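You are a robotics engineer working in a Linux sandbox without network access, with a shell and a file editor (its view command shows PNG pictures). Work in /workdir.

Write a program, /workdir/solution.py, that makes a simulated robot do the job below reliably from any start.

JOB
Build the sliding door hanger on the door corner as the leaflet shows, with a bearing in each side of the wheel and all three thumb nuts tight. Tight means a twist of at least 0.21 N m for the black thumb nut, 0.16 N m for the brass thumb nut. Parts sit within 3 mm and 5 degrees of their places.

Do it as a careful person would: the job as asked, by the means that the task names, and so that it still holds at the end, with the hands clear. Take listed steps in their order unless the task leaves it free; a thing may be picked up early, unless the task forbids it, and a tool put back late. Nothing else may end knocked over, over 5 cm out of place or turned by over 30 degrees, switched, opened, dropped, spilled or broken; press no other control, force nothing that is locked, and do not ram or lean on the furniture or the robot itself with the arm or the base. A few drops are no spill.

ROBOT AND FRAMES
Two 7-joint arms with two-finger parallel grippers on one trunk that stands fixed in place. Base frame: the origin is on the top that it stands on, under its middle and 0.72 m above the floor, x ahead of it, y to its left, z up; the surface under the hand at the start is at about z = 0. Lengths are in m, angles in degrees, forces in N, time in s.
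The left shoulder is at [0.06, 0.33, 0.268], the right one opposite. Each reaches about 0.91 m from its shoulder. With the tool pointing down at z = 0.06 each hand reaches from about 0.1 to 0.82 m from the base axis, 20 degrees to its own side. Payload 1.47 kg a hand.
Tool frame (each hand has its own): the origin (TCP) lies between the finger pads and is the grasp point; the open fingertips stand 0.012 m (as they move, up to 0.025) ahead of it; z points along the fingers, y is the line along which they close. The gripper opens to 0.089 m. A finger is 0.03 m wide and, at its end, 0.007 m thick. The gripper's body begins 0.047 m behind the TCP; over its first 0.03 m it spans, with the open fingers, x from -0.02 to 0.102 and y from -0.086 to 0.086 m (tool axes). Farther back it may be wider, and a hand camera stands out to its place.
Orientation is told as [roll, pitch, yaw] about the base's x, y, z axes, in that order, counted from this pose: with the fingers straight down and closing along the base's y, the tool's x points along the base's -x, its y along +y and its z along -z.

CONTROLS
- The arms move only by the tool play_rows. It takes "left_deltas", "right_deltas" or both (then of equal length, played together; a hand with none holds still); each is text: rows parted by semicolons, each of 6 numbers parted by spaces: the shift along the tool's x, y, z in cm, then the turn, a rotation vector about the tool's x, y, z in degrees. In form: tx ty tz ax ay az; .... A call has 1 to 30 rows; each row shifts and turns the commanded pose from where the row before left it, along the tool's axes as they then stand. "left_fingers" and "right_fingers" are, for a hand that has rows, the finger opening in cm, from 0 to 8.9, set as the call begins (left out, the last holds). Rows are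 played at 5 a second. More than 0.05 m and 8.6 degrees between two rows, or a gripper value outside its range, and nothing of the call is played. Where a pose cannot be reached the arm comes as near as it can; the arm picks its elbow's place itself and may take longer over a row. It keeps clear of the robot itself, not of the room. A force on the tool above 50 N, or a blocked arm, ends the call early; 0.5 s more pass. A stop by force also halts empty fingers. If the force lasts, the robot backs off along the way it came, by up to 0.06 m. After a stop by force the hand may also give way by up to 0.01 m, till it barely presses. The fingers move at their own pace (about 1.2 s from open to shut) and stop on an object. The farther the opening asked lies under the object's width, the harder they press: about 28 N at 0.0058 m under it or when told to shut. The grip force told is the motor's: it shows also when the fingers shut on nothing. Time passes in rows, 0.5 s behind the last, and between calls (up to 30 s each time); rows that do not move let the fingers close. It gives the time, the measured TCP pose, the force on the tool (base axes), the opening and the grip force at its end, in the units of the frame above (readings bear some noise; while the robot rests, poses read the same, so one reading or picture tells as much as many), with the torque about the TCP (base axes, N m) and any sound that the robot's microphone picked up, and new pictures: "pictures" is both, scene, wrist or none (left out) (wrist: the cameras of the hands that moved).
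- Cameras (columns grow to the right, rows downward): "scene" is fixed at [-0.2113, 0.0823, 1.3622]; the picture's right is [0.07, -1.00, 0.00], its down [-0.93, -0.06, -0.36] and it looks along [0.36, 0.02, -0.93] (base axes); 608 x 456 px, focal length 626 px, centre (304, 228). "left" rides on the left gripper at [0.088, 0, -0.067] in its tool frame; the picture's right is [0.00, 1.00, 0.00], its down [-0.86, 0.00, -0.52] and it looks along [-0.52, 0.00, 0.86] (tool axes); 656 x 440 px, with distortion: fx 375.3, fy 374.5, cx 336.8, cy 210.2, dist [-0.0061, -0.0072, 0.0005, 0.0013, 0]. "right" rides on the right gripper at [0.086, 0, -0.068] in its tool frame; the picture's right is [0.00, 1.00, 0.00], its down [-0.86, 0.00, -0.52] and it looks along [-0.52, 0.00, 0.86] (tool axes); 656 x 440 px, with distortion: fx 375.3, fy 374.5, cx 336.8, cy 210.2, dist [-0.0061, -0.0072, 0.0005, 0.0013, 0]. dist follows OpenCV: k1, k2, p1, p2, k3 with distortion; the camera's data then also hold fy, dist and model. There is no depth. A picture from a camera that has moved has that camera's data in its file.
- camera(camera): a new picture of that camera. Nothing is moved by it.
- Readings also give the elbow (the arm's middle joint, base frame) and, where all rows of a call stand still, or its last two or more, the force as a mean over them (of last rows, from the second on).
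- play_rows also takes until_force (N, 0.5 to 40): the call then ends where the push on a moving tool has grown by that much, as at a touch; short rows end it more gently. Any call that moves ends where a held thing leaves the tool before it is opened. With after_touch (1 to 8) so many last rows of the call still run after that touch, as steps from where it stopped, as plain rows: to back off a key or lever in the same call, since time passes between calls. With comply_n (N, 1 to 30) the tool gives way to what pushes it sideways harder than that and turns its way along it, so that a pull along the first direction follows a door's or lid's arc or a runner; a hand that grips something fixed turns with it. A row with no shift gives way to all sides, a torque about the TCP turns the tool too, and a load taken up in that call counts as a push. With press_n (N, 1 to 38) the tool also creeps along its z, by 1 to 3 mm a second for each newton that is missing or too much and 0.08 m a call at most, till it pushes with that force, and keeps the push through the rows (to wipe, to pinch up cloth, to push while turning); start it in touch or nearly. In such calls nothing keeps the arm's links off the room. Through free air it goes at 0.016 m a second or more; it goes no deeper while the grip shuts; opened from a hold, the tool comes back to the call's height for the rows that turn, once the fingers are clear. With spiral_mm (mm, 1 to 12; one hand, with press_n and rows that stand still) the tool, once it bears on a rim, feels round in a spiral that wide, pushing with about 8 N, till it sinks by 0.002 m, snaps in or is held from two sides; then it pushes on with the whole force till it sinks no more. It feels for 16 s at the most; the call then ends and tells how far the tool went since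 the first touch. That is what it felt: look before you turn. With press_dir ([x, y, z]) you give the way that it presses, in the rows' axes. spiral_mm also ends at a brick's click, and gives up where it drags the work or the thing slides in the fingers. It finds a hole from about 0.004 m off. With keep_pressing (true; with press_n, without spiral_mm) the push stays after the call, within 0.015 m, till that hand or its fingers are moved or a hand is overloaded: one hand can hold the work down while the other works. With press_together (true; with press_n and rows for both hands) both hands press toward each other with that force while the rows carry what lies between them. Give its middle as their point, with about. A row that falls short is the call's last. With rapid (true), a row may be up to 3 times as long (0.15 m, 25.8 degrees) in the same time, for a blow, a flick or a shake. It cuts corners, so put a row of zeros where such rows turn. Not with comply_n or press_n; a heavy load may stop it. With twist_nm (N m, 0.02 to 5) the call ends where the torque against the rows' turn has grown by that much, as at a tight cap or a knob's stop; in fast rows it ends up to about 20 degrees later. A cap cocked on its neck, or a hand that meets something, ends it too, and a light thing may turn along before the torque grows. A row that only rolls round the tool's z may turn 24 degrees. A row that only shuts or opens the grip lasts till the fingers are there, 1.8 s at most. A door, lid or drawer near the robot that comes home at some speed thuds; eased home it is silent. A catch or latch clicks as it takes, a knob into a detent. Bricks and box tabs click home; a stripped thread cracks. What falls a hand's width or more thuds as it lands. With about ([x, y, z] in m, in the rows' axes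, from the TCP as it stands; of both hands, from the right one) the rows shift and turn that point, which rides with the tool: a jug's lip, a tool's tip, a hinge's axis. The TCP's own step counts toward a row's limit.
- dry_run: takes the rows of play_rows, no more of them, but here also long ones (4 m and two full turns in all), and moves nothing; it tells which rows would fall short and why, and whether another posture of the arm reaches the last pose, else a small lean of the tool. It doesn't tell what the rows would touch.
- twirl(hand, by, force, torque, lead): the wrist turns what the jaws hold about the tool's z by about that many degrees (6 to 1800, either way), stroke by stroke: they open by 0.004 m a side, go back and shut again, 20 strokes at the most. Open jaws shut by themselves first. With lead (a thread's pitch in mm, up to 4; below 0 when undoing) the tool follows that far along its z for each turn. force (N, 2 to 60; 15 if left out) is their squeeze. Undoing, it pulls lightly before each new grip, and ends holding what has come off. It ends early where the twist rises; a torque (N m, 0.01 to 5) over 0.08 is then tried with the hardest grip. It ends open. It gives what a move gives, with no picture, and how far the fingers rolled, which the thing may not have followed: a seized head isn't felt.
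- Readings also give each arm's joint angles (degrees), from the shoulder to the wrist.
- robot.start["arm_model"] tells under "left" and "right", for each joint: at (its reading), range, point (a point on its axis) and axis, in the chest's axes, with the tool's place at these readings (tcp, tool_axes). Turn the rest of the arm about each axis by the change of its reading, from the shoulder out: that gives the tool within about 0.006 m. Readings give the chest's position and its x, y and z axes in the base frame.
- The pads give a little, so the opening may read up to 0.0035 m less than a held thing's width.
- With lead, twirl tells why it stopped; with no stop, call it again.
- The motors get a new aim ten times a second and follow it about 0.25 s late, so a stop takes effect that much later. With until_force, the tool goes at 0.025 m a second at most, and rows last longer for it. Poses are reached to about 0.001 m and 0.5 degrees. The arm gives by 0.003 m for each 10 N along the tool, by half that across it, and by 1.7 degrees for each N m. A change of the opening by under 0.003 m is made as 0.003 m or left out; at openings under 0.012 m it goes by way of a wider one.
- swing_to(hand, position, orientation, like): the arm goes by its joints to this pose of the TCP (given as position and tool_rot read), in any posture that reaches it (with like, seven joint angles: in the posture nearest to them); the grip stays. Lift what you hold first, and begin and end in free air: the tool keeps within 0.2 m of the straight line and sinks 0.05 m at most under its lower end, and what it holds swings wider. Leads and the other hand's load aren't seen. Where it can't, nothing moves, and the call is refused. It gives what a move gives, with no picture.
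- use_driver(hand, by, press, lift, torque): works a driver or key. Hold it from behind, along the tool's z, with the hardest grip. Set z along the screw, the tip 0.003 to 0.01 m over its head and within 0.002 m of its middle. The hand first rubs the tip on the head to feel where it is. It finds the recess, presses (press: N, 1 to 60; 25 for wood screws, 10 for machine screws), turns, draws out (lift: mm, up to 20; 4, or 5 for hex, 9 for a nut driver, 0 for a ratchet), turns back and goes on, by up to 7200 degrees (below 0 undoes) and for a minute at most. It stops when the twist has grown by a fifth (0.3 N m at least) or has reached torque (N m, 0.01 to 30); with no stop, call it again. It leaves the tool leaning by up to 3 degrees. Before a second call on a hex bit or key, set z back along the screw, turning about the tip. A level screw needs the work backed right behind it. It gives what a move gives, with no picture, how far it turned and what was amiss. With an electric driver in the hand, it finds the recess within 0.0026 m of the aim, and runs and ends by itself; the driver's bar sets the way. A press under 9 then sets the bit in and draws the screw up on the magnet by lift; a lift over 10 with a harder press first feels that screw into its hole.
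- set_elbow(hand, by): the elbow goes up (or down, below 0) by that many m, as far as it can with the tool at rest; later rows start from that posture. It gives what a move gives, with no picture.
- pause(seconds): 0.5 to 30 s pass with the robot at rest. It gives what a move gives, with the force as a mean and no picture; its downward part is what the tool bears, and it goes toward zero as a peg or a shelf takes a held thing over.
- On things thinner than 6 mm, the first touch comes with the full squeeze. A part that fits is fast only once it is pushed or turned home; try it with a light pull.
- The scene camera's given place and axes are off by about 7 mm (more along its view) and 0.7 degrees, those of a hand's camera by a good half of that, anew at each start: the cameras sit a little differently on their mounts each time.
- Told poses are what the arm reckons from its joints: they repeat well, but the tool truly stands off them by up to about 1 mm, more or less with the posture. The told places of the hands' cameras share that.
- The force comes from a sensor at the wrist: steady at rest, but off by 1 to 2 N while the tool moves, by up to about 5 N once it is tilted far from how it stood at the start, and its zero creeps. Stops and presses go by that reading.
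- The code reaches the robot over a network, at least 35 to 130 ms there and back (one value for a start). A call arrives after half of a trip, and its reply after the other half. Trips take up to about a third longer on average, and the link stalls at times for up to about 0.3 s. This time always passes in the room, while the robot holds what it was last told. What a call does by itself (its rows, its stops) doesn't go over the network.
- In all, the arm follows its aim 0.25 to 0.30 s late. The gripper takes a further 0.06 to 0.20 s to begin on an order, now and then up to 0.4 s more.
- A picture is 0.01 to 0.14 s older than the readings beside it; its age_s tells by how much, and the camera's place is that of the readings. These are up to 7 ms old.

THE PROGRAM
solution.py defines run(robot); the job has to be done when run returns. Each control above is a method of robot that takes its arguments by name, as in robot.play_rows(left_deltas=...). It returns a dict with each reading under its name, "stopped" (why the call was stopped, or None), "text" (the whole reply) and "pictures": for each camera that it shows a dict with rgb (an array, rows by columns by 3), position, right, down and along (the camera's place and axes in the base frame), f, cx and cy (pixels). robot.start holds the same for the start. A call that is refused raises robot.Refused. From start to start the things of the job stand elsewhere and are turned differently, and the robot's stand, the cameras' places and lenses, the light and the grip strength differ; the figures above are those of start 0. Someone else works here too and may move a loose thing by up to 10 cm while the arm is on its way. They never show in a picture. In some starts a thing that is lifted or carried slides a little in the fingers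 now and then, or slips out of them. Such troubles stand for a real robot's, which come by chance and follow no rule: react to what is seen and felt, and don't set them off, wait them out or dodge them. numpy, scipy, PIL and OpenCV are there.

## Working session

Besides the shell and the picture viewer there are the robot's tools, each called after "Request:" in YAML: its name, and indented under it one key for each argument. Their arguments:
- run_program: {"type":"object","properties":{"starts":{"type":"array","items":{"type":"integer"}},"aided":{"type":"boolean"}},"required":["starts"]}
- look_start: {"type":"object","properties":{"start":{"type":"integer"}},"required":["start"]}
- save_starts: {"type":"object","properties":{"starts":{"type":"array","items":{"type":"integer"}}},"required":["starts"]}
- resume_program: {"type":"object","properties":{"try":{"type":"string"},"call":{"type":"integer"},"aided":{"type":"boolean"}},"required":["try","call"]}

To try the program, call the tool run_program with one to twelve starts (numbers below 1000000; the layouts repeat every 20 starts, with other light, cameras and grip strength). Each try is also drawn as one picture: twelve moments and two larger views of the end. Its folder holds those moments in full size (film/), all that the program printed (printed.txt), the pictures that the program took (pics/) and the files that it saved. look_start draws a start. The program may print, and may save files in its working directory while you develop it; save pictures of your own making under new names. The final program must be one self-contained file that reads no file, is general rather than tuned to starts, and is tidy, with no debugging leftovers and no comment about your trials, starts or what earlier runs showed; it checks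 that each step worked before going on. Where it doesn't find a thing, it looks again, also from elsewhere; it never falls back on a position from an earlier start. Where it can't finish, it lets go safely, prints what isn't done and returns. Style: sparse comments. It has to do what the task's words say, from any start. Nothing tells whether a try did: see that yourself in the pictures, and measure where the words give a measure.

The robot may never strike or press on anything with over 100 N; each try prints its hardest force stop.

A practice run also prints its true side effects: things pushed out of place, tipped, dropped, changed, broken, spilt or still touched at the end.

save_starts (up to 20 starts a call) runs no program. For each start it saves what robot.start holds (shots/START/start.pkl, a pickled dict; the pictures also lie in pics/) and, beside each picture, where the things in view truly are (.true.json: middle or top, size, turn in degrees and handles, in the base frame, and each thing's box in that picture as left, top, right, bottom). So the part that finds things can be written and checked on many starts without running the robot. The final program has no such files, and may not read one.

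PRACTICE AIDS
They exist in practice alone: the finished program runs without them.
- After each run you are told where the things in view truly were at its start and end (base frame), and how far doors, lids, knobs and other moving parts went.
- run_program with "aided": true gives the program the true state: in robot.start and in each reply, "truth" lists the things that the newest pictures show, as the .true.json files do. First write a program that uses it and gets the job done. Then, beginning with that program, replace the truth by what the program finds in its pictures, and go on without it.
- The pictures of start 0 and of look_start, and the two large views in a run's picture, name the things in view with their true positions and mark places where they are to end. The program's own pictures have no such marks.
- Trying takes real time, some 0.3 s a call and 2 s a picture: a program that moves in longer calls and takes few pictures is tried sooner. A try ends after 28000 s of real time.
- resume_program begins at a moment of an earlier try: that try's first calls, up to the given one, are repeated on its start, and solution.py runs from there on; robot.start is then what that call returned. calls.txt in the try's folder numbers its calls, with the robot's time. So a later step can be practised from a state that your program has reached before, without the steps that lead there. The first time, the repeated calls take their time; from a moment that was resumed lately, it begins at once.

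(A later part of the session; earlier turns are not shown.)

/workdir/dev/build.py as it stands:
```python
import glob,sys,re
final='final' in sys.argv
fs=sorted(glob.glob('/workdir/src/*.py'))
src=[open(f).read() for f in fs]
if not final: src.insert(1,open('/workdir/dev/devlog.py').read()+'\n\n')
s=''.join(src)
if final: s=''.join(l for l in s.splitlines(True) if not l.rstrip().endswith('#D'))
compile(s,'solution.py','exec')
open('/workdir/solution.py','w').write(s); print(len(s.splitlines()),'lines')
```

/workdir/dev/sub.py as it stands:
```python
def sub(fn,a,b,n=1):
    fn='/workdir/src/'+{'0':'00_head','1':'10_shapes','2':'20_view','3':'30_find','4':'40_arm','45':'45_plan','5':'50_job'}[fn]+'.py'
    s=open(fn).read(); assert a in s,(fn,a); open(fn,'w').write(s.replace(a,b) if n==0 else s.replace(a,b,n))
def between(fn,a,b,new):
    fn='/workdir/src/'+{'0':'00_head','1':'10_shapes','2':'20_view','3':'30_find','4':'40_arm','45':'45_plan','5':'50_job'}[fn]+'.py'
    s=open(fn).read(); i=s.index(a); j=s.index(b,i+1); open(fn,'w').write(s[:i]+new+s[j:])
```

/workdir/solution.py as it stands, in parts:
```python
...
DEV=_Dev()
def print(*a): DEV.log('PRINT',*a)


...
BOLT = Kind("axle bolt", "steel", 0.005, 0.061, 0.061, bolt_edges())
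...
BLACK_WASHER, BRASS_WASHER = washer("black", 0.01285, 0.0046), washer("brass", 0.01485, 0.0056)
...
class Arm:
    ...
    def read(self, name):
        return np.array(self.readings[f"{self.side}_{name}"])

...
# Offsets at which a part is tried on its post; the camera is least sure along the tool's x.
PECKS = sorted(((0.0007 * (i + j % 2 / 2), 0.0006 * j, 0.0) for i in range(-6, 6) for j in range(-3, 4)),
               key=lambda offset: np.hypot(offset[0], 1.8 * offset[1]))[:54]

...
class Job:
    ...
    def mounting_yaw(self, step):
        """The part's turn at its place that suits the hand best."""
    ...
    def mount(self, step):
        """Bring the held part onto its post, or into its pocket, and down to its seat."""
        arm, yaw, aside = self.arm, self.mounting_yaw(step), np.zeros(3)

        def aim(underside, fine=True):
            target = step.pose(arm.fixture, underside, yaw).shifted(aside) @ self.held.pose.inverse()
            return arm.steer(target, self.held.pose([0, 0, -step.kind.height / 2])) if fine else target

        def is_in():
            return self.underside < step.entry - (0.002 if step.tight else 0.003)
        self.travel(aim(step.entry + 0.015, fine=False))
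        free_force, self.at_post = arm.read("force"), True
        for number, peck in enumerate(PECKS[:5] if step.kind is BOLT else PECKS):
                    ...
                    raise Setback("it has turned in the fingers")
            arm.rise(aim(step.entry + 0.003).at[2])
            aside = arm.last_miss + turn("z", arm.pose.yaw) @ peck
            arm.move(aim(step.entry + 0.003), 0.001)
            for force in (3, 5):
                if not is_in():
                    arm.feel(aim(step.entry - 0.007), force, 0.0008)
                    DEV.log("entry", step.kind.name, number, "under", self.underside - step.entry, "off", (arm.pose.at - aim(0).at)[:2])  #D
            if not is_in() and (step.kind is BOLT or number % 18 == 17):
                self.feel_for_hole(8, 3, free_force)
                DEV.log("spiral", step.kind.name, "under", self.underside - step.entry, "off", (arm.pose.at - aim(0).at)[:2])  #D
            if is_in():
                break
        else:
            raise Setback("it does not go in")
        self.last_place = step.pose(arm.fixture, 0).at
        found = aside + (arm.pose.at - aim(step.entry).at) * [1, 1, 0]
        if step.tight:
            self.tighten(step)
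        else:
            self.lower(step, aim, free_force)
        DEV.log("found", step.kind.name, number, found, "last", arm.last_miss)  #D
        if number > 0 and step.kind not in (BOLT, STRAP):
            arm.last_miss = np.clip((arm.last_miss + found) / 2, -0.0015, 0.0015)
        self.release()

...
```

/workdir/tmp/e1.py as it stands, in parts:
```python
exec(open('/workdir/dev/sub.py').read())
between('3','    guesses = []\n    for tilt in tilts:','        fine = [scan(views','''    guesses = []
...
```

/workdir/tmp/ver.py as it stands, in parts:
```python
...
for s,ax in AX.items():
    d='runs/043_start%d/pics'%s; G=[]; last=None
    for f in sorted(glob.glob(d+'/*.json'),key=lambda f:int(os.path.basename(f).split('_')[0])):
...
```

```bash
cd /workdir && grep -H "spiral.*washer" runs/0[34]*/log.txt | cut -c1-150 | tail -20; echo; grep -E "entry.*washer|spiral|lower.*washer|SETB|found" runs/045_start327/log.txt | cut -c1-120 | tail -50
```

```text
runs/045_start327/log.txt:661 1223 spiral brass washer under -0.0031 off [-0.0006 0.0018]
runs/045_start329/log.txt:379 683 spiral black washer under -0.0049 off [-0.0042 0.0012]

388 733 spiral strap under -0.0006 off [-0.0001 -0.0023]
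463 874  cmd l play_rows {'left_deltas': 2, 'press_n': 8, 'spiral_mm': 3, 'press_dir': 1} [0.4045 0.1158 0.0977] [0.2, 0
464 875 spiral strap under -0.0022 off [0.0021 -0.0007]
514 976  cmd l play_rows {'left_deltas': 2, 'press_n': 9, 'spiral_mm': 1.5, 'press_dir': 1} [0.4001 0.1226 0.0766] [0.2,
517 979 found strap 46 [-0.0006 0.0045 0.0000] last [0.0000 0.0000 0.0000]
588 1097 entry brass washer 0 under -0.0003 off [0.0009 0.0009]
589 1098 entry brass washer 0 under -0.0003 off [0.0007 0.0002]
592 1102 entry brass washer 1 under -0.0003 off [0.0001 -0.0003]
593 1104 entry brass washer 1 under -0.0003 off [0.0003 -0.0008]
596 1108 entry brass washer 2 under -0.0004 off [-0.0003 0.0001]
597 1110 entry brass washer 2 under -0.0004 off [0.0002 0.0002]
600 1114 entry brass washer 3 under -0.0002 off [0.0002 -0.0001]
601 1116 entry brass washer 3 under -0.0002 off [0.0004 -0.0002]
604 1120 entry brass washer 4 under -0.0005 off [-0.0001 0.0004]
605 1122 entry brass washer 4 under -0.0005 off [0.0004 0.0001]
608 1126 entry brass washer 5 under -0.0002 off [0.0001 0.0004]
609 1128 entry brass washer 5 under -0.0002 off [0.0003 -0.0000]
612 1132 entry brass washer 6 under -0.0003 off [-0.0003 -0.0000]
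613 1134 entry brass washer 6 under -0.0004 off [0.0005 -0.0000]
616 1138 entry brass washer 7 under -0.0002 off [-0.0003 0.0001]
617 1140 entry brass washer 7 under -0.0002 off [-0.0001 0.0000]
620 1144 entry brass washer 8 under -0.0005 off [0.0003 0.0002]
621 1146 entry brass washer 8 under -0.0005 off [0.0001 -0.0002]
625 1152 entry brass washer 9 under -0.0005 off [0.0007 0.0001]
626 1154 entry brass washer 9 under -0.0005 off [0.0010 -0.0000]
629 1159 entry brass washer 10 under -0.0004 off [0.0001 -0.0004]
630 1160 entry brass washer 10 under -0.0004 off [0.0006 -0.0001]
633 1165 entry brass washer 11 under -0.0004 off [0.0002 0.0002]
634 1166 entry brass washer 11 under -0.0004 off [0.0003 -0.0002]
637 1171 entry brass washer 12 under -0.0002 off [-0.0003 -0.0004]
638 1173 entry brass washer 12 under -0.0002 off [-0.0002 -0.0003]
641 1178 entry brass washer 13 under -0.0003 off [-0.0003 -0.0001]
642 1179 entry brass washer 13 under -0.0003 off [-0.0001 -0.0002]
645 1183 entry brass washer 14 under -0.0004 off [0.0001 0.0000]
646 1185 entry brass washer 14 under -0.0004 off [0.0005 -0.0005]
649 1190 entry brass washer 15 under -0.0005 off [0.0001 -0.0001]
650 1192 entry brass washer 15 under -0.0005 off [0.0003 -0.0000]
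653 1196 entry brass washer 16 under -0.0003 off [-0.0002 0.0001]
654 1198 entry brass washer 16 under -0.0003 off [0.0002 -0.0002]
657 1202 entry brass washer 17 under -0.0003 off [0.0003 -0.0001]
658 1204 entry brass washer 17 under -0.0003 off [0.0000 -0.0006]
659 1221  cmd l play_rows {'left_deltas': 2, 'press_n': 8, 'spiral_mm': 3, 'press_dir': 1} [0.4023 0.0233 0.0938] [-0.2,
661 1223 spiral brass washer under -0.0031 off [-0.0006 0.0018]
662 1224 lower brass washer short 0.0107 off [0.0004 0.0016]
663 1226 lower brass washer short 0.0105 off [0.0005 0.0015]
665 1228  cmd l play_rows {'left_deltas': 2, 'press_n': 9, 'spiral_mm': 1.5, 'press_dir': 1} [0.4001 0.0249 0.0862] [-0.
665 1228 SETBACK brass washer stopped in row 2 (left hand): the held thing left the tool; the commanded pose is now the 
670 1255  cmd l play_rows {'left_deltas': 2, 'press_n': 7, 'spiral_mm': 3, 'press_dir': 1} [0.4006 0.0238 0.0970] [-0.3,
681 1271 SETBACK brass washer it is not seen at its place
840 1540 PRINT Stopped: no brass washer was found. Not fitted: brass washer, black washer, black washer, black thumb nut
```

```bash
cd /workdir && cp -r src src_bak_045 && python - <<'E'
exec(open('/workdir/dev/sub.py').read())
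sub('5','''for i in range(-6, 6) for j in range(-3, 4)),
               key=lambda offset: np.hypot(offset[0], 1.8 * offset[1]))[:54]''','''for i in range(-6, 6) for j in range(-6, 7)),
               key=lambda offset: np.hypot(offset[0], 1.8 * offset[1]))[:126]''')
sub('5','''            if not is_in() and (step.kind is BOLT or number % 18 == 17):''','''            if not is_in() and not thin and (step.kind is BOLT or number % 18 == 17):''')
sub('5','''        arm, yaw, aside = self.arm, self.mounting_yaw(step), np.zeros(3)
''','''        arm, yaw, aside = self.arm, self.mounting_yaw(step), np.zeros(3)
        thin = step.kind in (BRASS_WASHER, BLACK_WASHER)  # rubbing would tip it in the fingers
''')
sub('5','''np.clip((arm.last_miss + found) / 2, -0.0015, 0.0015)''','''np.clip(0.4 * arm.last_miss + 0.6 * found, -0.003, 0.003)''')
E
python dev/build.py final && diff final_043.py solution.py; grep -c "DEV\|#D" solution.py; awk 'length>120' solution.py | wc -l; python -c "
import solution as s, numpy as np
p=np.array(s.PECKS); print(len(p), p.min(0), p.max(0), p[:6]*1e3)"; python -m pyflakes solution.py 2>&1 | head
```

```text
1781 lines
789a790
>         self.last_miss = np.zeros(3)  # how far beside its aim this hand has lately found the posts
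1177,1178c1178,1179
< PECKS = sorted(((0.0007 * (i + j % 2 / 2), 0.0006 * j, 0.0) for i in range(-6, 6) for j in range(-2, 3)),
<                key=lambda offset: np.hypot(offset[0], 2.1 * offset[1]))[:36]
---
> PECKS = sorted(((0.0007 * (i + j % 2 / 2), 0.0006 * j, 0.0) for i in range(-6, 6) for j in range(-6, 7)),
>                key=lambda offset: np.hypot(offset[0], 1.8 * offset[1]))[:126]
1267c1268
<                 arm.eye.error, arm.eye.zoom = level(0, 0, 0), 1.0
---
>                 arm.fixture, arm.eye.error, arm.eye.zoom = None, level(0, 0, 0), 1.0
1279c1280,1281
<         fits = []
---
>         """Fit each camera to the fixture; tells whether both see it, and in the same place."""
>         supports = []
1282,1288c1284,1288
<             fits.append(calibrate(own, guess))
<             if support(own, FIXTURE_EDGES, fits[-1])[0] < 0.45:
<                 return False
<         for arm, pose in zip(self.arms, fits):
<             arm.fixture = pose
<         self.fixture = level(*(fits[0].at + fits[1].at) / 2, (fits[0].yaw + fits[1].yaw) / 2)
<         return True
---
>             arm.fixture = calibrate(own, guess)
>             supports.append(support(own, FIXTURE_EDGES, arm.fixture)[0])
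>         right, left = (arm.fixture for arm in self.arms)
>         self.fixture = level(*(right.at + left.at) / 2, (right.yaw + left.yaw) / 2)
>         return min(supports) > 0.33 and max(supports) > 0.45 and np.linalg.norm(right.at - left.at) < 0.008
1316a1317,1318
>             if part.kind is STRAP and abs(part.floor - REST_TOP) < 0.004:
>                 self.wood |= part.covers(spots, -0.012)  # the strap hides the bar of its rest
1576a1579
>         thin = step.kind in (BRASS_WASHER, BLACK_WASHER)  # rubbing would tip it in the fingers
1593c1596
<             aside = turn("z", arm.pose.yaw) @ peck
---
>             aside = arm.last_miss + turn("z", arm.pose.yaw) @ peck
1598c1601
<             if not is_in() and (step.kind is BOLT or number % 18 == 17):
---
>             if not is_in() and not thin and (step.kind is BOLT or number % 18 == 17):
1604a1608
>         found = aside + (arm.pose.at - aim(step.entry).at) * [1, 1, 0]
1608a1613,1614
>         if number > 0 and step.kind not in (BOLT, STRAP):
>             arm.last_miss = np.clip(0.4 * arm.last_miss + 0.6 * found, -0.003, 0.003)
0
0
126 [-0.0042 -0.003   0.    ] [0.00385 0.003   0.     ] [[ 0.    0.    0.  ]
 [-0.7   0.    0.  ]
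 [ 0.7   0.    0.  ]
 [-0.35 -0.6   0.  ]
 [-0.35  0.6   0.  ]
 [ 0.35 -0.6   0.  ]]
python3.13: No module named pyflakes
```

Request:
run_program:
  starts: [332,333,334,335,336,337,338,339,340,341]

```text
start 332: the program ran to its end; ended at 1116 s after 357 calls; force stops 0; side effects: none; picture: runs/046_start332/film.png
truly, at the start (base frame, m): axle bolt middle [0.212, -0.355, 0.03], turned -74.0 degrees; ball bearing middle [0.382, -0.184, 0.004], turned 142.0 degrees; ball bearing middle [0.374, -0.257, 0.004], turned 13.0 degrees; grooved wheel middle [0.17, -0.168, 0.011], turned -161.0 degrees; steel spacer middle [0.245, -0.159, 0.005], turned -39.0 degrees; hanger strap middle [0.111, 0.068, 0.021], turned -97.0 degrees; black washer middle [0.307, 0.427, 0.024], turned -91.0 degrees; black washer middle [0.306, 0.367, 0.024], turned -91.0 degrees; brass washer middle [0.304, 0.307, 0.024], turned -91.0 degrees; black thumb nut middle [0.464, 0.243, 0.006], turned 120.0 degrees; black thumb nut middle [0.273, 0.516, 0.006], turned -162.0 degrees; brass thumb nut middle [0.102, 0.232, 0.006], turned 73.0 degrees; leaflet middle [0.572, -0.028, 0.133], turned -87.0 degrees; washer board middle [0.346, 0.366, 0.014], turned -91.0 degrees; strap rest middle [0.111, 0.067, 0.009], turned -97.0 degrees; spring clamp middle [0.652, -0.388, 0.012], turned -83.0 degrees
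truly, at the end (base frame, m): axle bolt middle [0.3, -0.025, 0.044], turned -33.0 degrees; ball bearing middle [0.3, -0.025, 0.038], turned 122.0 degrees; grooved wheel middle [0.3, -0.025, 0.031], turned -88.0 degrees; steel spacer middle [0.3, -0.025, 0.047], turned -87.0 degrees; hanger strap middle [0.299, 0.073, 0.056], turned -90.0 degrees; black washer middle [0.3, 0.09, 0.059], turned -121.0 degrees; black washer middle [0.3, 0.17, 0.059], turned -106.0 degrees; brass washer middle [0.3, -0.025, 0.06], turned -90.0 degrees; black thumb nut middle [0.3, 0.09, 0.067], turned 92.0 degrees; black thumb nut middle [0.3, 0.17, 0.067], turned 139.0 degrees; brass thumb nut middle [0.3, -0.025, 0.067], turned 101.0 degrees; washer board middle [0.346, 0.366, 0.014], turned -91.0 degrees; tape measure middle [0.63, 0.55, 0.033], turned -101.0 degrees; spring clamp middle [0.652, -0.388, 0.012], turned -83.0 degrees
The hanger is built and its three thumb nuts are tight.

start 333: the program ran to its end; ended at 1309 s after 459 calls; force stops 0; side effects: none; picture: runs/046_start333/film.png
truly, at the start (base frame, m): axle bolt middle [0.21, -0.277, 0.03], turned -120.0 degrees; ball bearing middle [0.292, -0.44, 0.004], turned -48.0 degrees; ball bearing middle [0.474, -0.232, 0.004], turned 165.0 degrees; grooved wheel middle [0.389, -0.296, 0.011], turned -7.0 degrees; steel spacer middle [0.297, -0.302, 0.005], turned -111.0 degrees; hanger strap middle [0.219, -0.068, 0.021], turned -93.0 degrees; black washer middle [0.293, 0.358, 0.024], turned -93.0 degrees; black washer middle [0.29, 0.298, 0.024], turned -93.0 degrees; brass washer middle [0.287, 0.238, 0.024], turned -93.0 degrees; black thumb nut middle [0.485, 0.313, 0.006],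 turned -81.0 degrees; black thumb nut middle [0.175, 0.17, 0.006], turned -63.0 degrees; brass thumb nut middle [0.154, 0.236, 0.006], turned 133.0 degrees; washer board middle [0.33, 0.296, 0.014], turned -93.0 degrees; leaflet middle [0.625, 0.037, 0.133], turned -86.0 degrees; strap rest middle [0.219, -0.068, 0.009], turned -93.0 degrees; tape measure middle [0.68, 0.45, 0.033], turned -101.0 degrees
truly, at the end (base frame, m): axle bolt middle [0.35, -0.125, 0.044], turned -154.0 degrees; ball bearing middle [0.35, -0.125, 0.038], turned 143.0 degrees; grooved wheel middle [0.35, -0.125, 0.031], turned -13.0 degrees; hanger strap middle [0.35, -0.027, 0.056], turned -90.0 degrees; black washer middle [0.35, 0.07, 0.059], turned -109.0 degrees; black washer middle [0.35, -0.009, 0.059], turned -93.0 degrees; brass washer middle [0.35, -0.124, 0.06], turned -80.0 degrees; black thumb nut middle [0.35, 0.07, 0.067], turned -86.0 degrees; black thumb nut middle [0.35, -0.01, 0.067], turned -150.0 degrees; brass thumb nut middle [0.35, -0.125, 0.067], turned 124.0 degrees; washer board middle [0.33, 0.296, 0.014], turned -93.0 degrees; tape measure middle [0.68, 0.45, 0.033], turned -101.0 degrees; spring clamp middle [0.702, -0.488, 0.012], turned -83.0 degrees
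black thumb nut: it is not where it was seen
The hanger is built and its three thumb nuts are tight.

start 334: the program ran to its end; ended at 1116 s after 350 calls; force stops 0; side effects: none; picture: runs/046_start334/film.png
truly, at the start (base frame, m): axle bolt middle [0.264, -0.252, 0.03], turned 140.0 degrees; ball bearing middle [0.255, -0.308, 0.004], turned -144.0 degrees; ball bearing middle [0.481, -0.303, 0.004], turned 117.0 degrees; grooved wheel middle [0.148, -0.26, 0.011], turned 157.0 degrees; steel spacer middle [0.338, -0.314, 0.005], turned -45.0 degrees; hanger strap middle [0.166, 0.011, 0.021], turned -97.0 degrees; black washer middle [0.26, 0.34, 0.024], turned -90.0 degrees; black washer middle [0.26, 0.28, 0.024], turned -90.0 degrees; brass washer middle [0.26, 0.22, 0.024], turned -90.0 degrees; black thumb nut middle [0.289, 0.459, 0.006], turned -103.0 degrees; black thumb nut middle [0.413, 0.275, 0.006], turned -63.0 degrees; brass thumb nut middle [0.049, 0.103, 0.006], turned 77.0 degrees; leaflet middle [0.568, 0.069, 0.133], turned -92.0 degrees; washer board middle [0.3, 0.28, 0.014], turned -90.0 degrees; strap rest middle [0.166, 0.011, 0.009], turned -97.0 degrees; tape measure middle [0.63, 0.45, 0.033], turned -101.0 degrees
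truly, at the end (base frame, m): axle bolt middle [0.3, -0.125, 0.044], turned -154.0 degrees; ball bearing middle [0.3, -0.125, 0.038], turned 111.0 degrees; grooved wheel middle [0.3, -0.125, 0.031], turned 94.0 degrees; hanger strap middle [0.299, -0.027, 0.056], turned -90.0 degrees; black washer middle [0.3, -0.009, 0.059], turned -165.0 degrees; black washer middle [0.3, 0.07, 0.059], turned -153.0 degrees; brass washer middle [0.3, -0.125, 0.06], turned -60.0 degrees; black thumb nut middle [0.3, -0.01, 0.067], turned -147.0 degrees; black thumb nut middle [0.3, 0.07, 0.067], turned 12.0 degrees; brass thumb nut middle [0.3, -0.125, 0.067], turned 165.0 degrees; tape measure middle [0.63, 0.45, 0.033], turned -101.0 degrees; spring clamp middle [0.652, -0.489, 0.012], turned -83.0 degrees; washer board middle [0.3, 0.28, 0.014], turned -90.0 degrees
The hanger is built and its three thumb nuts are tight.

start 335: the program ran to its end; ended at 1087 s after 346 calls; force stops 0; side effects: none; picture: runs/046_start335/film.png
truly, at the start (base frame, m): axle bolt middle [0.388, -0.326, 0.03], turned 162.0 degrees; ball bearing middle [0.436, -0.364, 0.004], turned 174.0 degrees; ball bearing middle [0.279, -0.229, 0.004], turned 42.0 degrees; grooved wheel middle [0.341, -0.411, 0.011], turned 137.0 degrees; steel spacer middle [0.365, -0.24, 0.005], turned 50.0 degrees; hanger strap middle [0.168, 0.019, 0.021], turned -79.0 degrees; black washer middle [0.303, 0.369, 0.024], turned -95.0 degrees; black washer middle [0.299, 0.31, 0.024], turned -95.0 degrees; brass washer middle [0.294, 0.25, 0.024], turned -95.0 degrees; black thumb nut middle [0.36, 0.27, 0.018], turned 152.0 degrees; black thumb nut middle [0.505, 0.366, 0.006],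 turned 130.0 degrees; brass thumb nut middle [0.169, 0.26, 0.006], turned -49.0 degrees; leaflet middle [0.611, 0.095, 0.133], turned -80.0 degrees; washer board middle [0.338, 0.306, 0.014], turned -95.0 degrees; strap rest middle [0.168, 0.018, 0.009], turned -79.0 degrees
truly, at the end (base frame, m): axle bolt middle [0.35, -0.125, 0.044], turned 146.0 degrees; ball bearing middle [0.35, -0.125, 0.038], turned -175.0 degrees; grooved wheel middle [0.35, -0.125, 0.031], turned 149.0 degrees; hanger strap middle [0.35, -0.027, 0.056], turned -90.0 degrees; black washer middle [0.35, -0.009, 0.059], turned -110.0 degrees; black washer middle [0.35, 0.071, 0.059], turned -95.0 degrees; brass washer middle [0.35, -0.125, 0.06], turned -80.0 degrees; black thumb nut middle [0.35, 0.07, 0.067], turned 138.0 degrees; black thumb nut middle [0.35, -0.01, 0.067], turned 27.0 degrees; brass thumb nut middle [0.35, -0.125, 0.067], turned -59.0 degrees; washer board middle [0.338, 0.306, 0.014], turned -95.0 degrees
The hanger is built and its three thumb nuts are tight.

start 336: the program ran to its end; ended at 1168 s after 386 calls; force stops 0; side effects: none; picture: runs/046_start336/film.png
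truly, at the start (base frame, m): axle bolt middle [0.309, -0.229, 0.03], turned -73.0 degrees; ball bearing middle [0.203, -0.223, 0.004], turned 2.0 degrees; ball bearing middle [0.227, -0.325, 0.004], turned 83.0 degrees; grooved wheel middle [0.364, -0.306, 0.011], turned -104.0 degrees; steel spacer middle [0.402, -0.453, 0.005], turned 81.0 degrees; hanger strap middle [0.136, -0.001, 0.021], turned -90.0 degrees; black washer middle [0.286, 0.345, 0.024], turned -93.0 degrees; black washer middle [0.283, 0.285, 0.024], turned -93.0 degrees; brass washer middle [0.28, 0.226, 0.024], turned -93.0 degrees; black thumb nut middle [0.192, 0.19, 0.006], turned 7.0 degrees; black thumb nut middle [0.506, 0.268, 0.006], turned 150.0 degrees; brass thumb nut middle [0.342, 0.335, 0.018], turned 69.0 degrees; leaflet middle [0.622, -0.082, 0.133], turned -89.0 degrees; washer board middle [0.323, 0.283, 0.014], turned -93.0 degrees; strap rest middle [0.136, -0.001, 0.009], turned -90.0 degrees
truly, at the end (base frame, m): axle bolt middle [0.3, -0.125, 0.044], turned -94.0 degrees; ball bearing middle [0.3, -0.125, 0.038], turned -2.0 degrees; grooved wheel middle [0.3, -0.125, 0.031], turned -107.0 degrees; hanger strap middle [0.3, -0.027, 0.056], turned -90.0 degrees; black washer middle [0.3, -0.01, 0.059], turned -105.0 degrees; black washer middle [0.3, 0.07, 0.059], turned -92.0 degrees; brass washer middle [0.3, -0.125, 0.06], turned -80.0 degrees; black thumb nut middle [0.3, 0.07, 0.067], turned -100.0 degrees; black thumb nut middle [0.3, -0.01, 0.067], turned 138.0 degrees; brass thumb nut middle [0.3, -0.125, 0.067], turned 68.0 degrees; tape measure middle [0.63, 0.45, 0.033], turned -101.0 degrees; spring clamp middle [0.652, -0.488, 0.012], turned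 -83.0 degrees; washer board middle [0.323, 0.283, 0.014], turned -93.0 degrees
black thumb nut: stopped in row 7 (right hand): the held thing left the tool; the commanded pose is now the measured one
The hanger is built and its three thumb nuts are tight.

start 337: the program ran to its end; ended at 1121 s after 358 calls; force stops 0; side effects: none; picture: runs/046_start337/film.png
truly, at the start (base frame, m): axle bolt middle [0.39, -0.448, 0.03], turned 140.0 degrees; ball bearing middle [0.182, -0.38, 0.004], turned -122.0 degrees; ball bearing middle [0.494, -0.294, 0.004], turned -148.0 degrees; grooved wheel middle [0.394, -0.324, 0.011], turned 122.0 degrees; steel spacer middle [0.538, -0.204, 0.005], turned -91.0 degrees; hanger strap middle [0.273, -0.158, 0.021], turned -85.0 degrees; black washer middle [0.322, 0.327, 0.024], turned -79.0 degrees; black washer middle [0.334, 0.268, 0.024], turned -79.0 degrees; brass washer middle [0.345, 0.209, 0.024], turned -79.0 degrees; black thumb nut middle [0.182, 0.121, 0.006], turned -149.0 degrees; black thumb nut middle [0.572, 0.116, 0.006], turned -8.0 degrees; brass thumb nut middle [0.389, 0.246, 0.018], turned 61.0 degrees; strap rest middle [0.273, -0.159, 0.009], turned -85.0 degrees; leaflet middle [0.669, -0.152, 0.133], turned -91.0 degrees; washer board middle [0.373, 0.275, 0.014], turned -79.0 degrees
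truly, at the end (base frame, m): axle bolt middle [0.4, -0.175, 0.044], turned 147.0 degrees; ball bearing middle [0.4, -0.175, 0.038], turned -112.0 degrees; grooved wheel middle [0.401, -0.175, 0.031], turned 119.0 degrees; hanger strap middle [0.4, -0.078, 0.056], turned -90.0 degrees; black washer middle [0.4, -0.06, 0.059], turned -77.0 degrees; black washer middle [0.4, 0.02, 0.059], turned -65.0 degrees; brass washer middle [0.4, -0.175, 0.06], turned -65.0 degrees; black thumb nut middle [0.4, -0.06, 0.067], turned -101.0 degrees; black thumb nut middle [0.4, 0.02, 0.067], turned -127.0 degrees; brass thumb nut middle [0.4, -0.175, 0.067], turned -165.0 degrees; washer board middle [0.373, 0.275, 0.014], turned -79.0 degrees; tape measure middle [0.73, 0.4, 0.033], turned -101.0 degrees; spring clamp middle [0.752, -0.538, 0.012], turned -83.0 degrees
bearing: it is not where it was seen
The hanger is built and its three thumb nuts are tight.

start 338: the program ran to its end; ended at 1119 s after 378 calls; force stops 0; side effects: none; picture: runs/046_start338/film.png
truly, at the start (base frame, m): axle bolt middle [0.368, -0.338, 0.03], turned -106.0 degrees; ball bearing middle [0.409, -0.424, 0.004], turned 163.0 degrees; ball bearing middle [0.464, -0.498, 0.004], turned 61.0 degrees; grooved wheel middle [0.293, -0.331, 0.011], turned -133.0 degrees; steel spacer middle [0.168, -0.375, 0.005], turned -116.0 degrees; hanger strap middle [0.176, -0.211, 0.021], turned -82.0 degrees; black washer middle [0.284, 0.205, 0.024], turned -63.0 degrees; brass washer middle [0.311, 0.151, 0.024], turned -63.0 degrees; black thumb nut middle [0.299, 0.311, 0.018], turned 74.0 degrees; black thumb nut middle [0.534, 0.166, 0.006], turned 127.0 degrees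; brass thumb nut middle [0.4, 0.076, 0.006], turned -176.0 degrees; washer board middle [0.32, 0.223, 0.014], turned -63.0 degrees; leaflet middle [0.602, -0.238, 0.133], turned -102.0 degrees; strap rest middle [0.176, -0.211, 0.009], turned -82.0 degrees
truly, at the end (base frame, m): axle bolt middle [0.35, -0.225, 0.044], turned -94.0 degrees; ball bearing middle [0.35, -0.225, 0.038], turned 124.0 degrees; grooved wheel middle [0.35, -0.225, 0.031], turned -61.0 degrees; hanger strap middle [0.35, -0.127, 0.056], turned -90.0 degrees; black washer middle [0.351, -0.11, 0.059], turned -126.0 degrees; black washer middle [0.35, -0.029, 0.059], turned -34.0 degrees; brass washer middle [0.35, -0.225, 0.06], turned -34.0 degrees; black thumb nut middle [0.35, -0.03, 0.067], turned 55.0 degrees; black thumb nut middle [0.35, -0.11, 0.067], turned 64.0 degrees; brass thumb nut middle [0.35, -0.225, 0.067], turned 99.0 degrees; spring clamp middle [0.702, -0.589, 0.012], turned -83.0 degrees; leaflet middle [0.602, -0.238, 0.133], turned -102.0 degrees; washer board middle [0.32, 0.223, 0.014], turned -63.0 degrees; tape measure middle [0.68, 0.35, 0.033], turned -101.0 degrees
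black thumb nut: stopped in row 7 (left hand): the held thing left the tool; the commanded pose is now the measured one
The hanger is built and its three thumb nuts are tight.

start 339: the program ran to its end; ended at 1223 s after 435 calls; force stops 0; side effects: none; picture: runs/046_start339/film.png
truly, at the start (base frame, m): axle bolt middle [0.337, -0.339, 0.03], turned 113.0 degrees; ball bearing middle [0.289, -0.392, 0.004], turned -112.0 degrees; ball bearing middle [0.273, -0.241, 0.004], turned 6.0 degrees; grooved wheel middle [0.599, -0.262, 0.011], turned 90.0 degrees; steel spacer middle [0.366, -0.185, 0.005], turned 41.0 degrees; hanger strap middle [0.223, 0.028, 0.021], turned -87.0 degrees; black washer middle [0.336, 0.389, 0.024], turned -90.0 degrees; black washer middle [0.335, 0.329, 0.024], turned -90.0 degrees; brass washer middle [0.335, 0.269, 0.024], turned -90.0 degrees; black thumb nut middle [0.176, 0.326, 0.006], turned 103.0 degrees; black thumb nut middle [0.574, 0.02, 0.006], turned 121.0 degrees; brass thumb nut middle [0.516, 0.478, 0.006], turned 162.0 degrees; washer board middle [0.375, 0.329, 0.014], turned -90.0 degrees; strap rest middle [0.223, 0.027, 0.009], turned -87.0 degrees; leaflet middle [0.714, 0.056, 0.133], turned -90.0 degrees
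truly, at the end (base frame, m): axle bolt middle [0.4, -0.075, 0.044], turned 146.0 degrees; grooved wheel middle [0.4, -0.075, 0.031], turned 87.0 degrees; hanger strap middle [0.4, 0.022, 0.056], turned -90.0 degrees; black washer middle [0.4, 0.04, 0.059], turned -111.0 degrees; black washer middle [0.4, 0.12, 0.059], turned -91.0 degrees; brass washer middle [0.4, -0.075, 0.06], turned -75.0 degrees; black thumb nut middle [0.4, 0.04, 0.067], turned 87.0 degrees; black thumb nut middle [0.4, 0.12, 0.067], turned -119.0 degrees; brass thumb nut middle [0.4, -0.075, 0.067], turned 127.0 degrees; washer board middle [0.375, 0.329, 0.014], turned -90.0 degrees; tape measure middle [0.73, 0.5, 0.033], turned -101.0 degrees; louver slat middle [0.43, -0.935, 0.031], turned -90.0 degrees
bearing: it is not where it was seen
The hanger is built and its three thumb nuts are tight.

start 340: the program ran to its end; ended at 1086 s after 344 calls; force stops 0; side effects: none; picture: runs/046_start340/film.png
truly, at the start (base frame, m): axle bolt middle [0.165, -0.184, 0.03], turned -15.0 degrees; ball bearing middle [0.442, -0.113, 0.004], turned 141.0 degrees; ball bearing middle [0.102, 0.029, 0.004], turned 156.0 degrees; grooved wheel middle [0.212, -0.007, 0.011], turned -65.0 degrees; steel spacer middle [0.443, -0.228, 0.005], turned -43.0 degrees; hanger strap middle [0.238, 0.22, 0.021], turned -87.0 degrees; black washer middle [0.357, 0.483, 0.024], turned -83.0 degrees; black washer middle [0.364, 0.424, 0.024], turned -83.0 degrees; brass washer middle [0.372, 0.364, 0.024], turned -83.0 degrees; black thumb nut middle [0.565, 0.332, 0.006], turned -42.0 degrees; black thumb nut middle [0.543, 0.123, 0.006], turned 76.0 degrees; brass thumb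 nut middle [0.417, 0.397, 0.018], turned -73.0 degrees; washer board middle [0.404, 0.429, 0.014], turned -83.0 degrees; leaflet middle [0.677, 0.063, 0.133], turned -90.0 degrees; strap rest middle [0.238, 0.22, 0.009], turned -87.0 degrees
truly, at the end (base frame, m): axle bolt middle [0.4, 0.025, 0.044], turned -33.0 degrees; grooved wheel middle [0.4, 0.025, 0.031], turned -132.0 degrees; hanger strap middle [0.401, 0.122, 0.056], turned -90.0 degrees; black washer middle [0.401, 0.14, 0.059], turned -110.0 degrees; brass washer middle [0.4, 0.025, 0.06], turned -98.0 degrees; black thumb nut middle [0.4, 0.14, 0.067], turned -69.0 degrees; black thumb nut middle [0.4, 0.22, 0.067], turned -119.0 degrees; brass thumb nut middle [0.4, 0.025, 0.067], turned -88.0 degrees; washer board middle [0.404, 0.429, 0.014], turned -83.0 degrees; tape measure middle [0.73, 0.6, 0.033], turned -101.0 degrees; strap rest middle [0.238, 0.22, 0.009], turned -87.0 degrees
The hanger is built and its three thumb nuts are tight.

start 341: the program ran to its end; ended at 1113 s after 355 calls; force stops 0; side effects: none; picture: runs/046_start341/film.png
truly, at the start (base frame, m): axle bolt middle [0.193, -0.139, 0.03], turned 144.0 degrees; ball bearing middle [0.374, -0.34, 0.004], turned -151.0 degrees; ball bearing middle [0.337, -0.24, 0.004], turned -112.0 degrees; grooved wheel middle [0.473, -0.254, 0.011], turned -102.0 degrees; steel spacer middle [0.405, -0.252, 0.005], turned 67.0 degrees; hanger strap middle [0.217, 0.048, 0.021], turned -94.0 degrees; black washer middle [0.36, 0.39, 0.024], turned -90.0 degrees; black washer middle [0.36, 0.33, 0.024], turned -90.0 degrees; brass washer middle [0.36, 0.27, 0.024], turned -90.0 degrees; black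 thumb nut middle [0.228, 0.348, 0.006], turned 165.0 degrees; black thumb nut middle [0.554, 0.413, 0.006], turned 154.0 degrees; brass thumb nut middle [0.294, 0.19, 0.006], turned -159.0 degrees; washer board middle [0.4, 0.33, 0.014], turned -90.0 degrees; strap rest middle [0.217, 0.047, 0.009], turned -94.0 degrees; leaflet middle [0.673, 0.104, 0.133], turned -93.0 degrees
truly, at the end (base frame, m): axle bolt middle [0.4, -0.075, 0.044], turned 86.0 degrees; ball bearing middle [0.4, -0.075, 0.038], turned -155.0 degrees; grooved wheel middle [0.4, -0.075, 0.031], turned -105.0 degrees; hanger strap middle [0.4, 0.023, 0.056], turned -90.0 degrees; black washer middle [0.4, 0.04, 0.059], turned -90.0 degrees; brass washer middle [0.4, -0.075, 0.06], turned -88.0 degrees; black thumb nut middle [0.4, 0.04, 0.067], turned 139.0 degrees; black thumb nut middle [0.4, 0.12, 0.067], turned 124.0 degrees; brass thumb nut middle [0.4, -0.075, 0.067], turned -133.0 degrees; washer board middle [0.4, 0.33, 0.014], turned -90.0 degrees; tape measure middle [0.73, 0.5, 0.033], turned -101.0 degrees
wheel: it is not where it was seen
The hanger is built and its three thumb nuts are tight.
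```

```bash
cd /workdir && cp solution.py final_046.py && python - <<'E'
s=open('tmp/ver.py').read()
l=s.split('\n')
l[1]="AX={332:(.3,-.025),333:(.35,-.125),334:(.3,-.125),335:(.35,-.125),336:(.3,-.125),337:(.4,-.175),338:(.35,-.225),339:(.4,-.075),340:(.4,.025),341:(.4,-.075)}"
open('tmp/ver46.py','w').write('\n'.join(l).replace('043_start','046_start'))
E
python tmp/ver46.py; cmp solution.py runs/046_start341/solution.py && echo same; tail -22 runs/046_start340/calls.txt | cut -c1-160; cat runs/046_start33[68]/printed.txt
```

```text
332 11
333 11
334 11
335 11
336 11
337 11
338 12
339 11
340 12
341 11
same
323 894.5 s play_rows
324 897.1 s play_rows
325 899.2 s play_rows
326 901.4 s play_rows
327 901.5 s camera
328 905.3 s play_rows
329 905.4 s camera
330 908.8 s play_rows
331 911.7 s play_rows
332 964.6 s twirl
333 966.2 s play_rows
334 1019.6 s twirl
335 1020.6 s play_rows
336 1069.4 s twirl
337 1071.6 s play_rows
338 1072.6 s play_rows
339 1075.4 s play_rows
340 1076.8 s play_rows
341 1078.2 s play_rows
342 1080.2 s play_rows
343 1080.2 s camera
344 1085.5 s play_rows
black thumb nut: stopped in row 7 (right hand): the held thing left the tool; the commanded pose is now the measured one
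The hanger is built and its three thumb nuts are tight.
black thumb nut: stopped in row 7 (left hand): the held thing left the tool; the commanded pose is now the measured one
The hanger is built and its three thumb nuts are tight.
```

View /workdir/tmp/a.png

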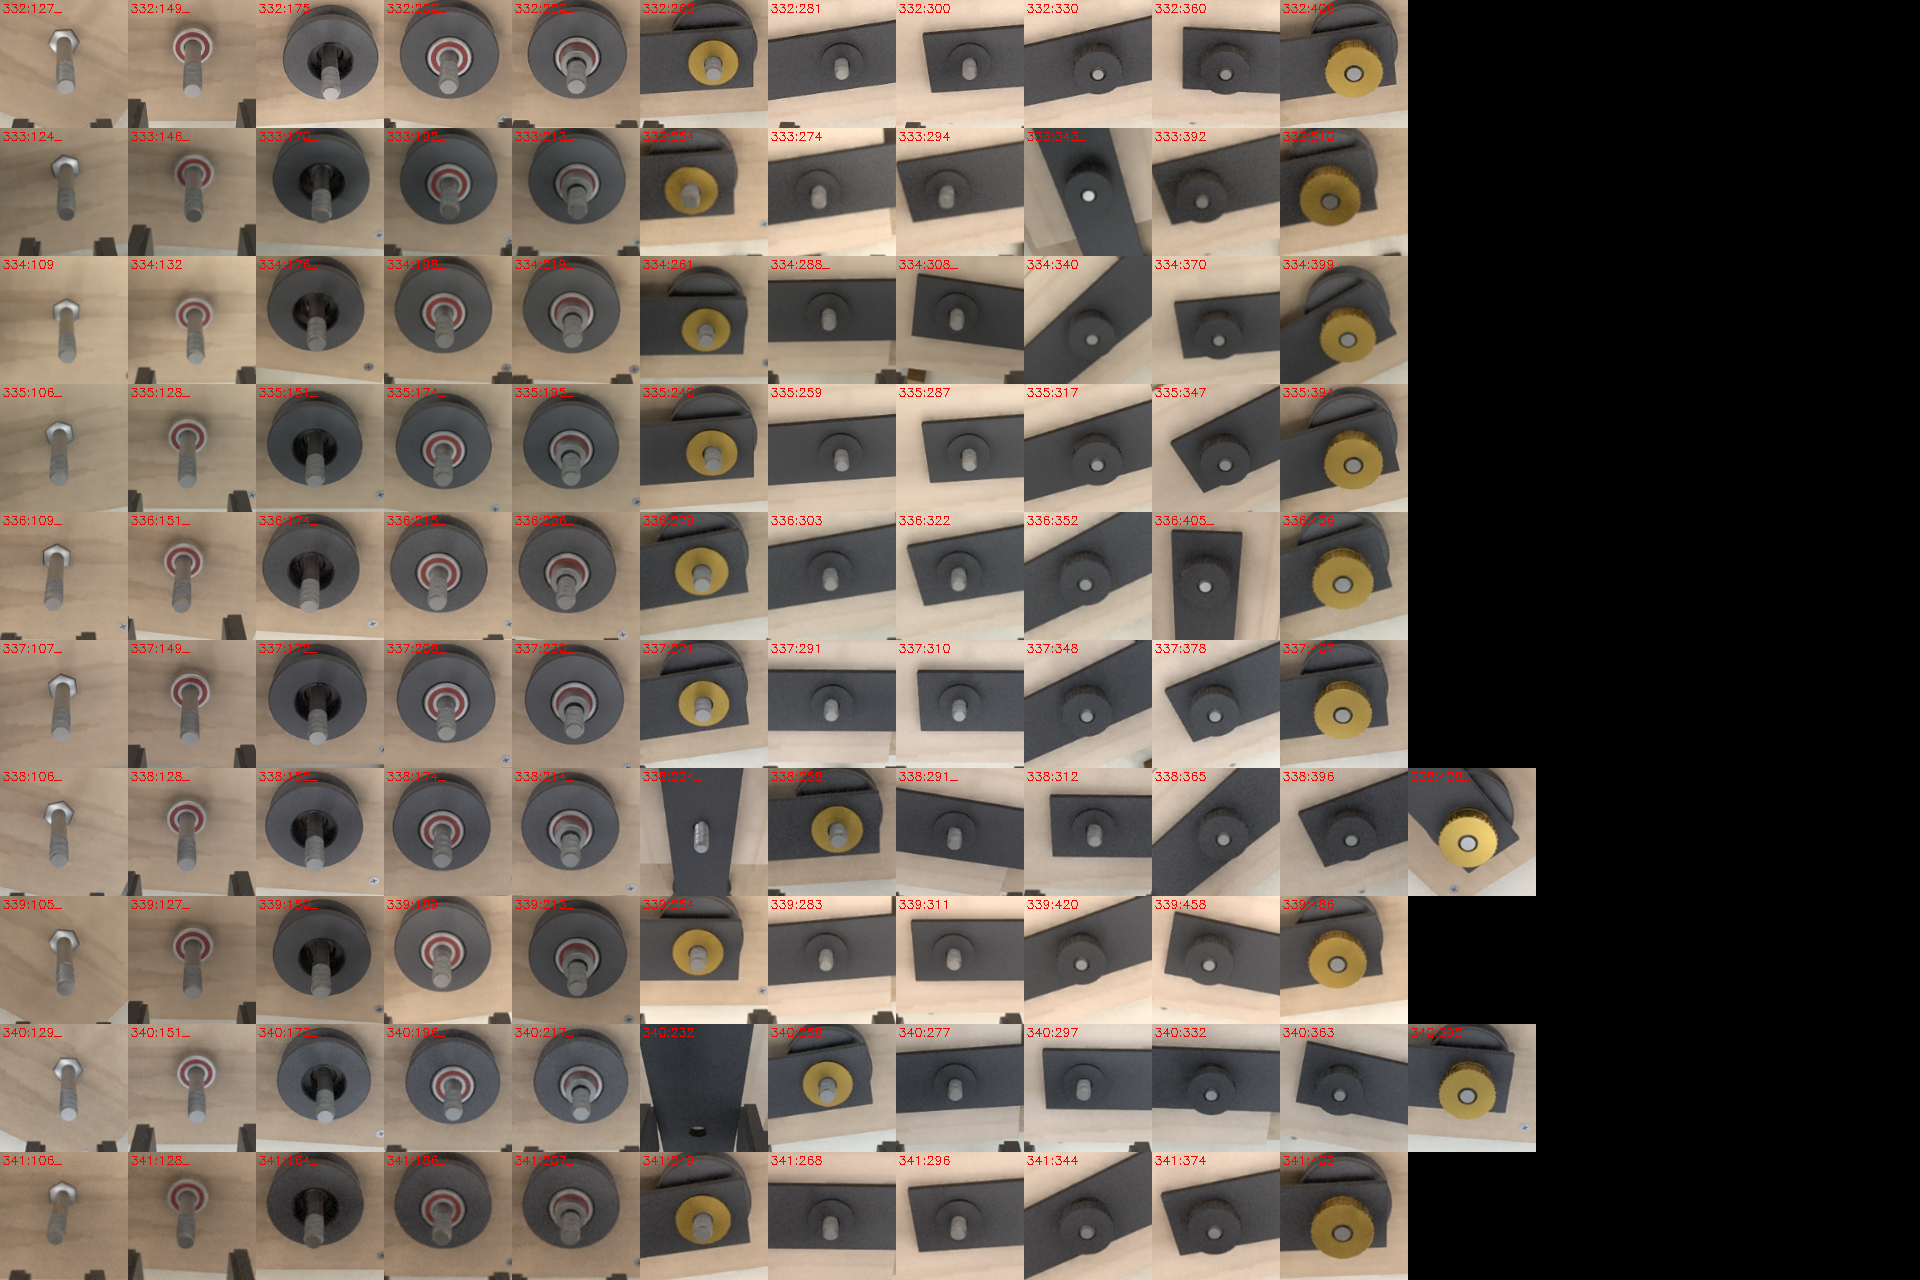

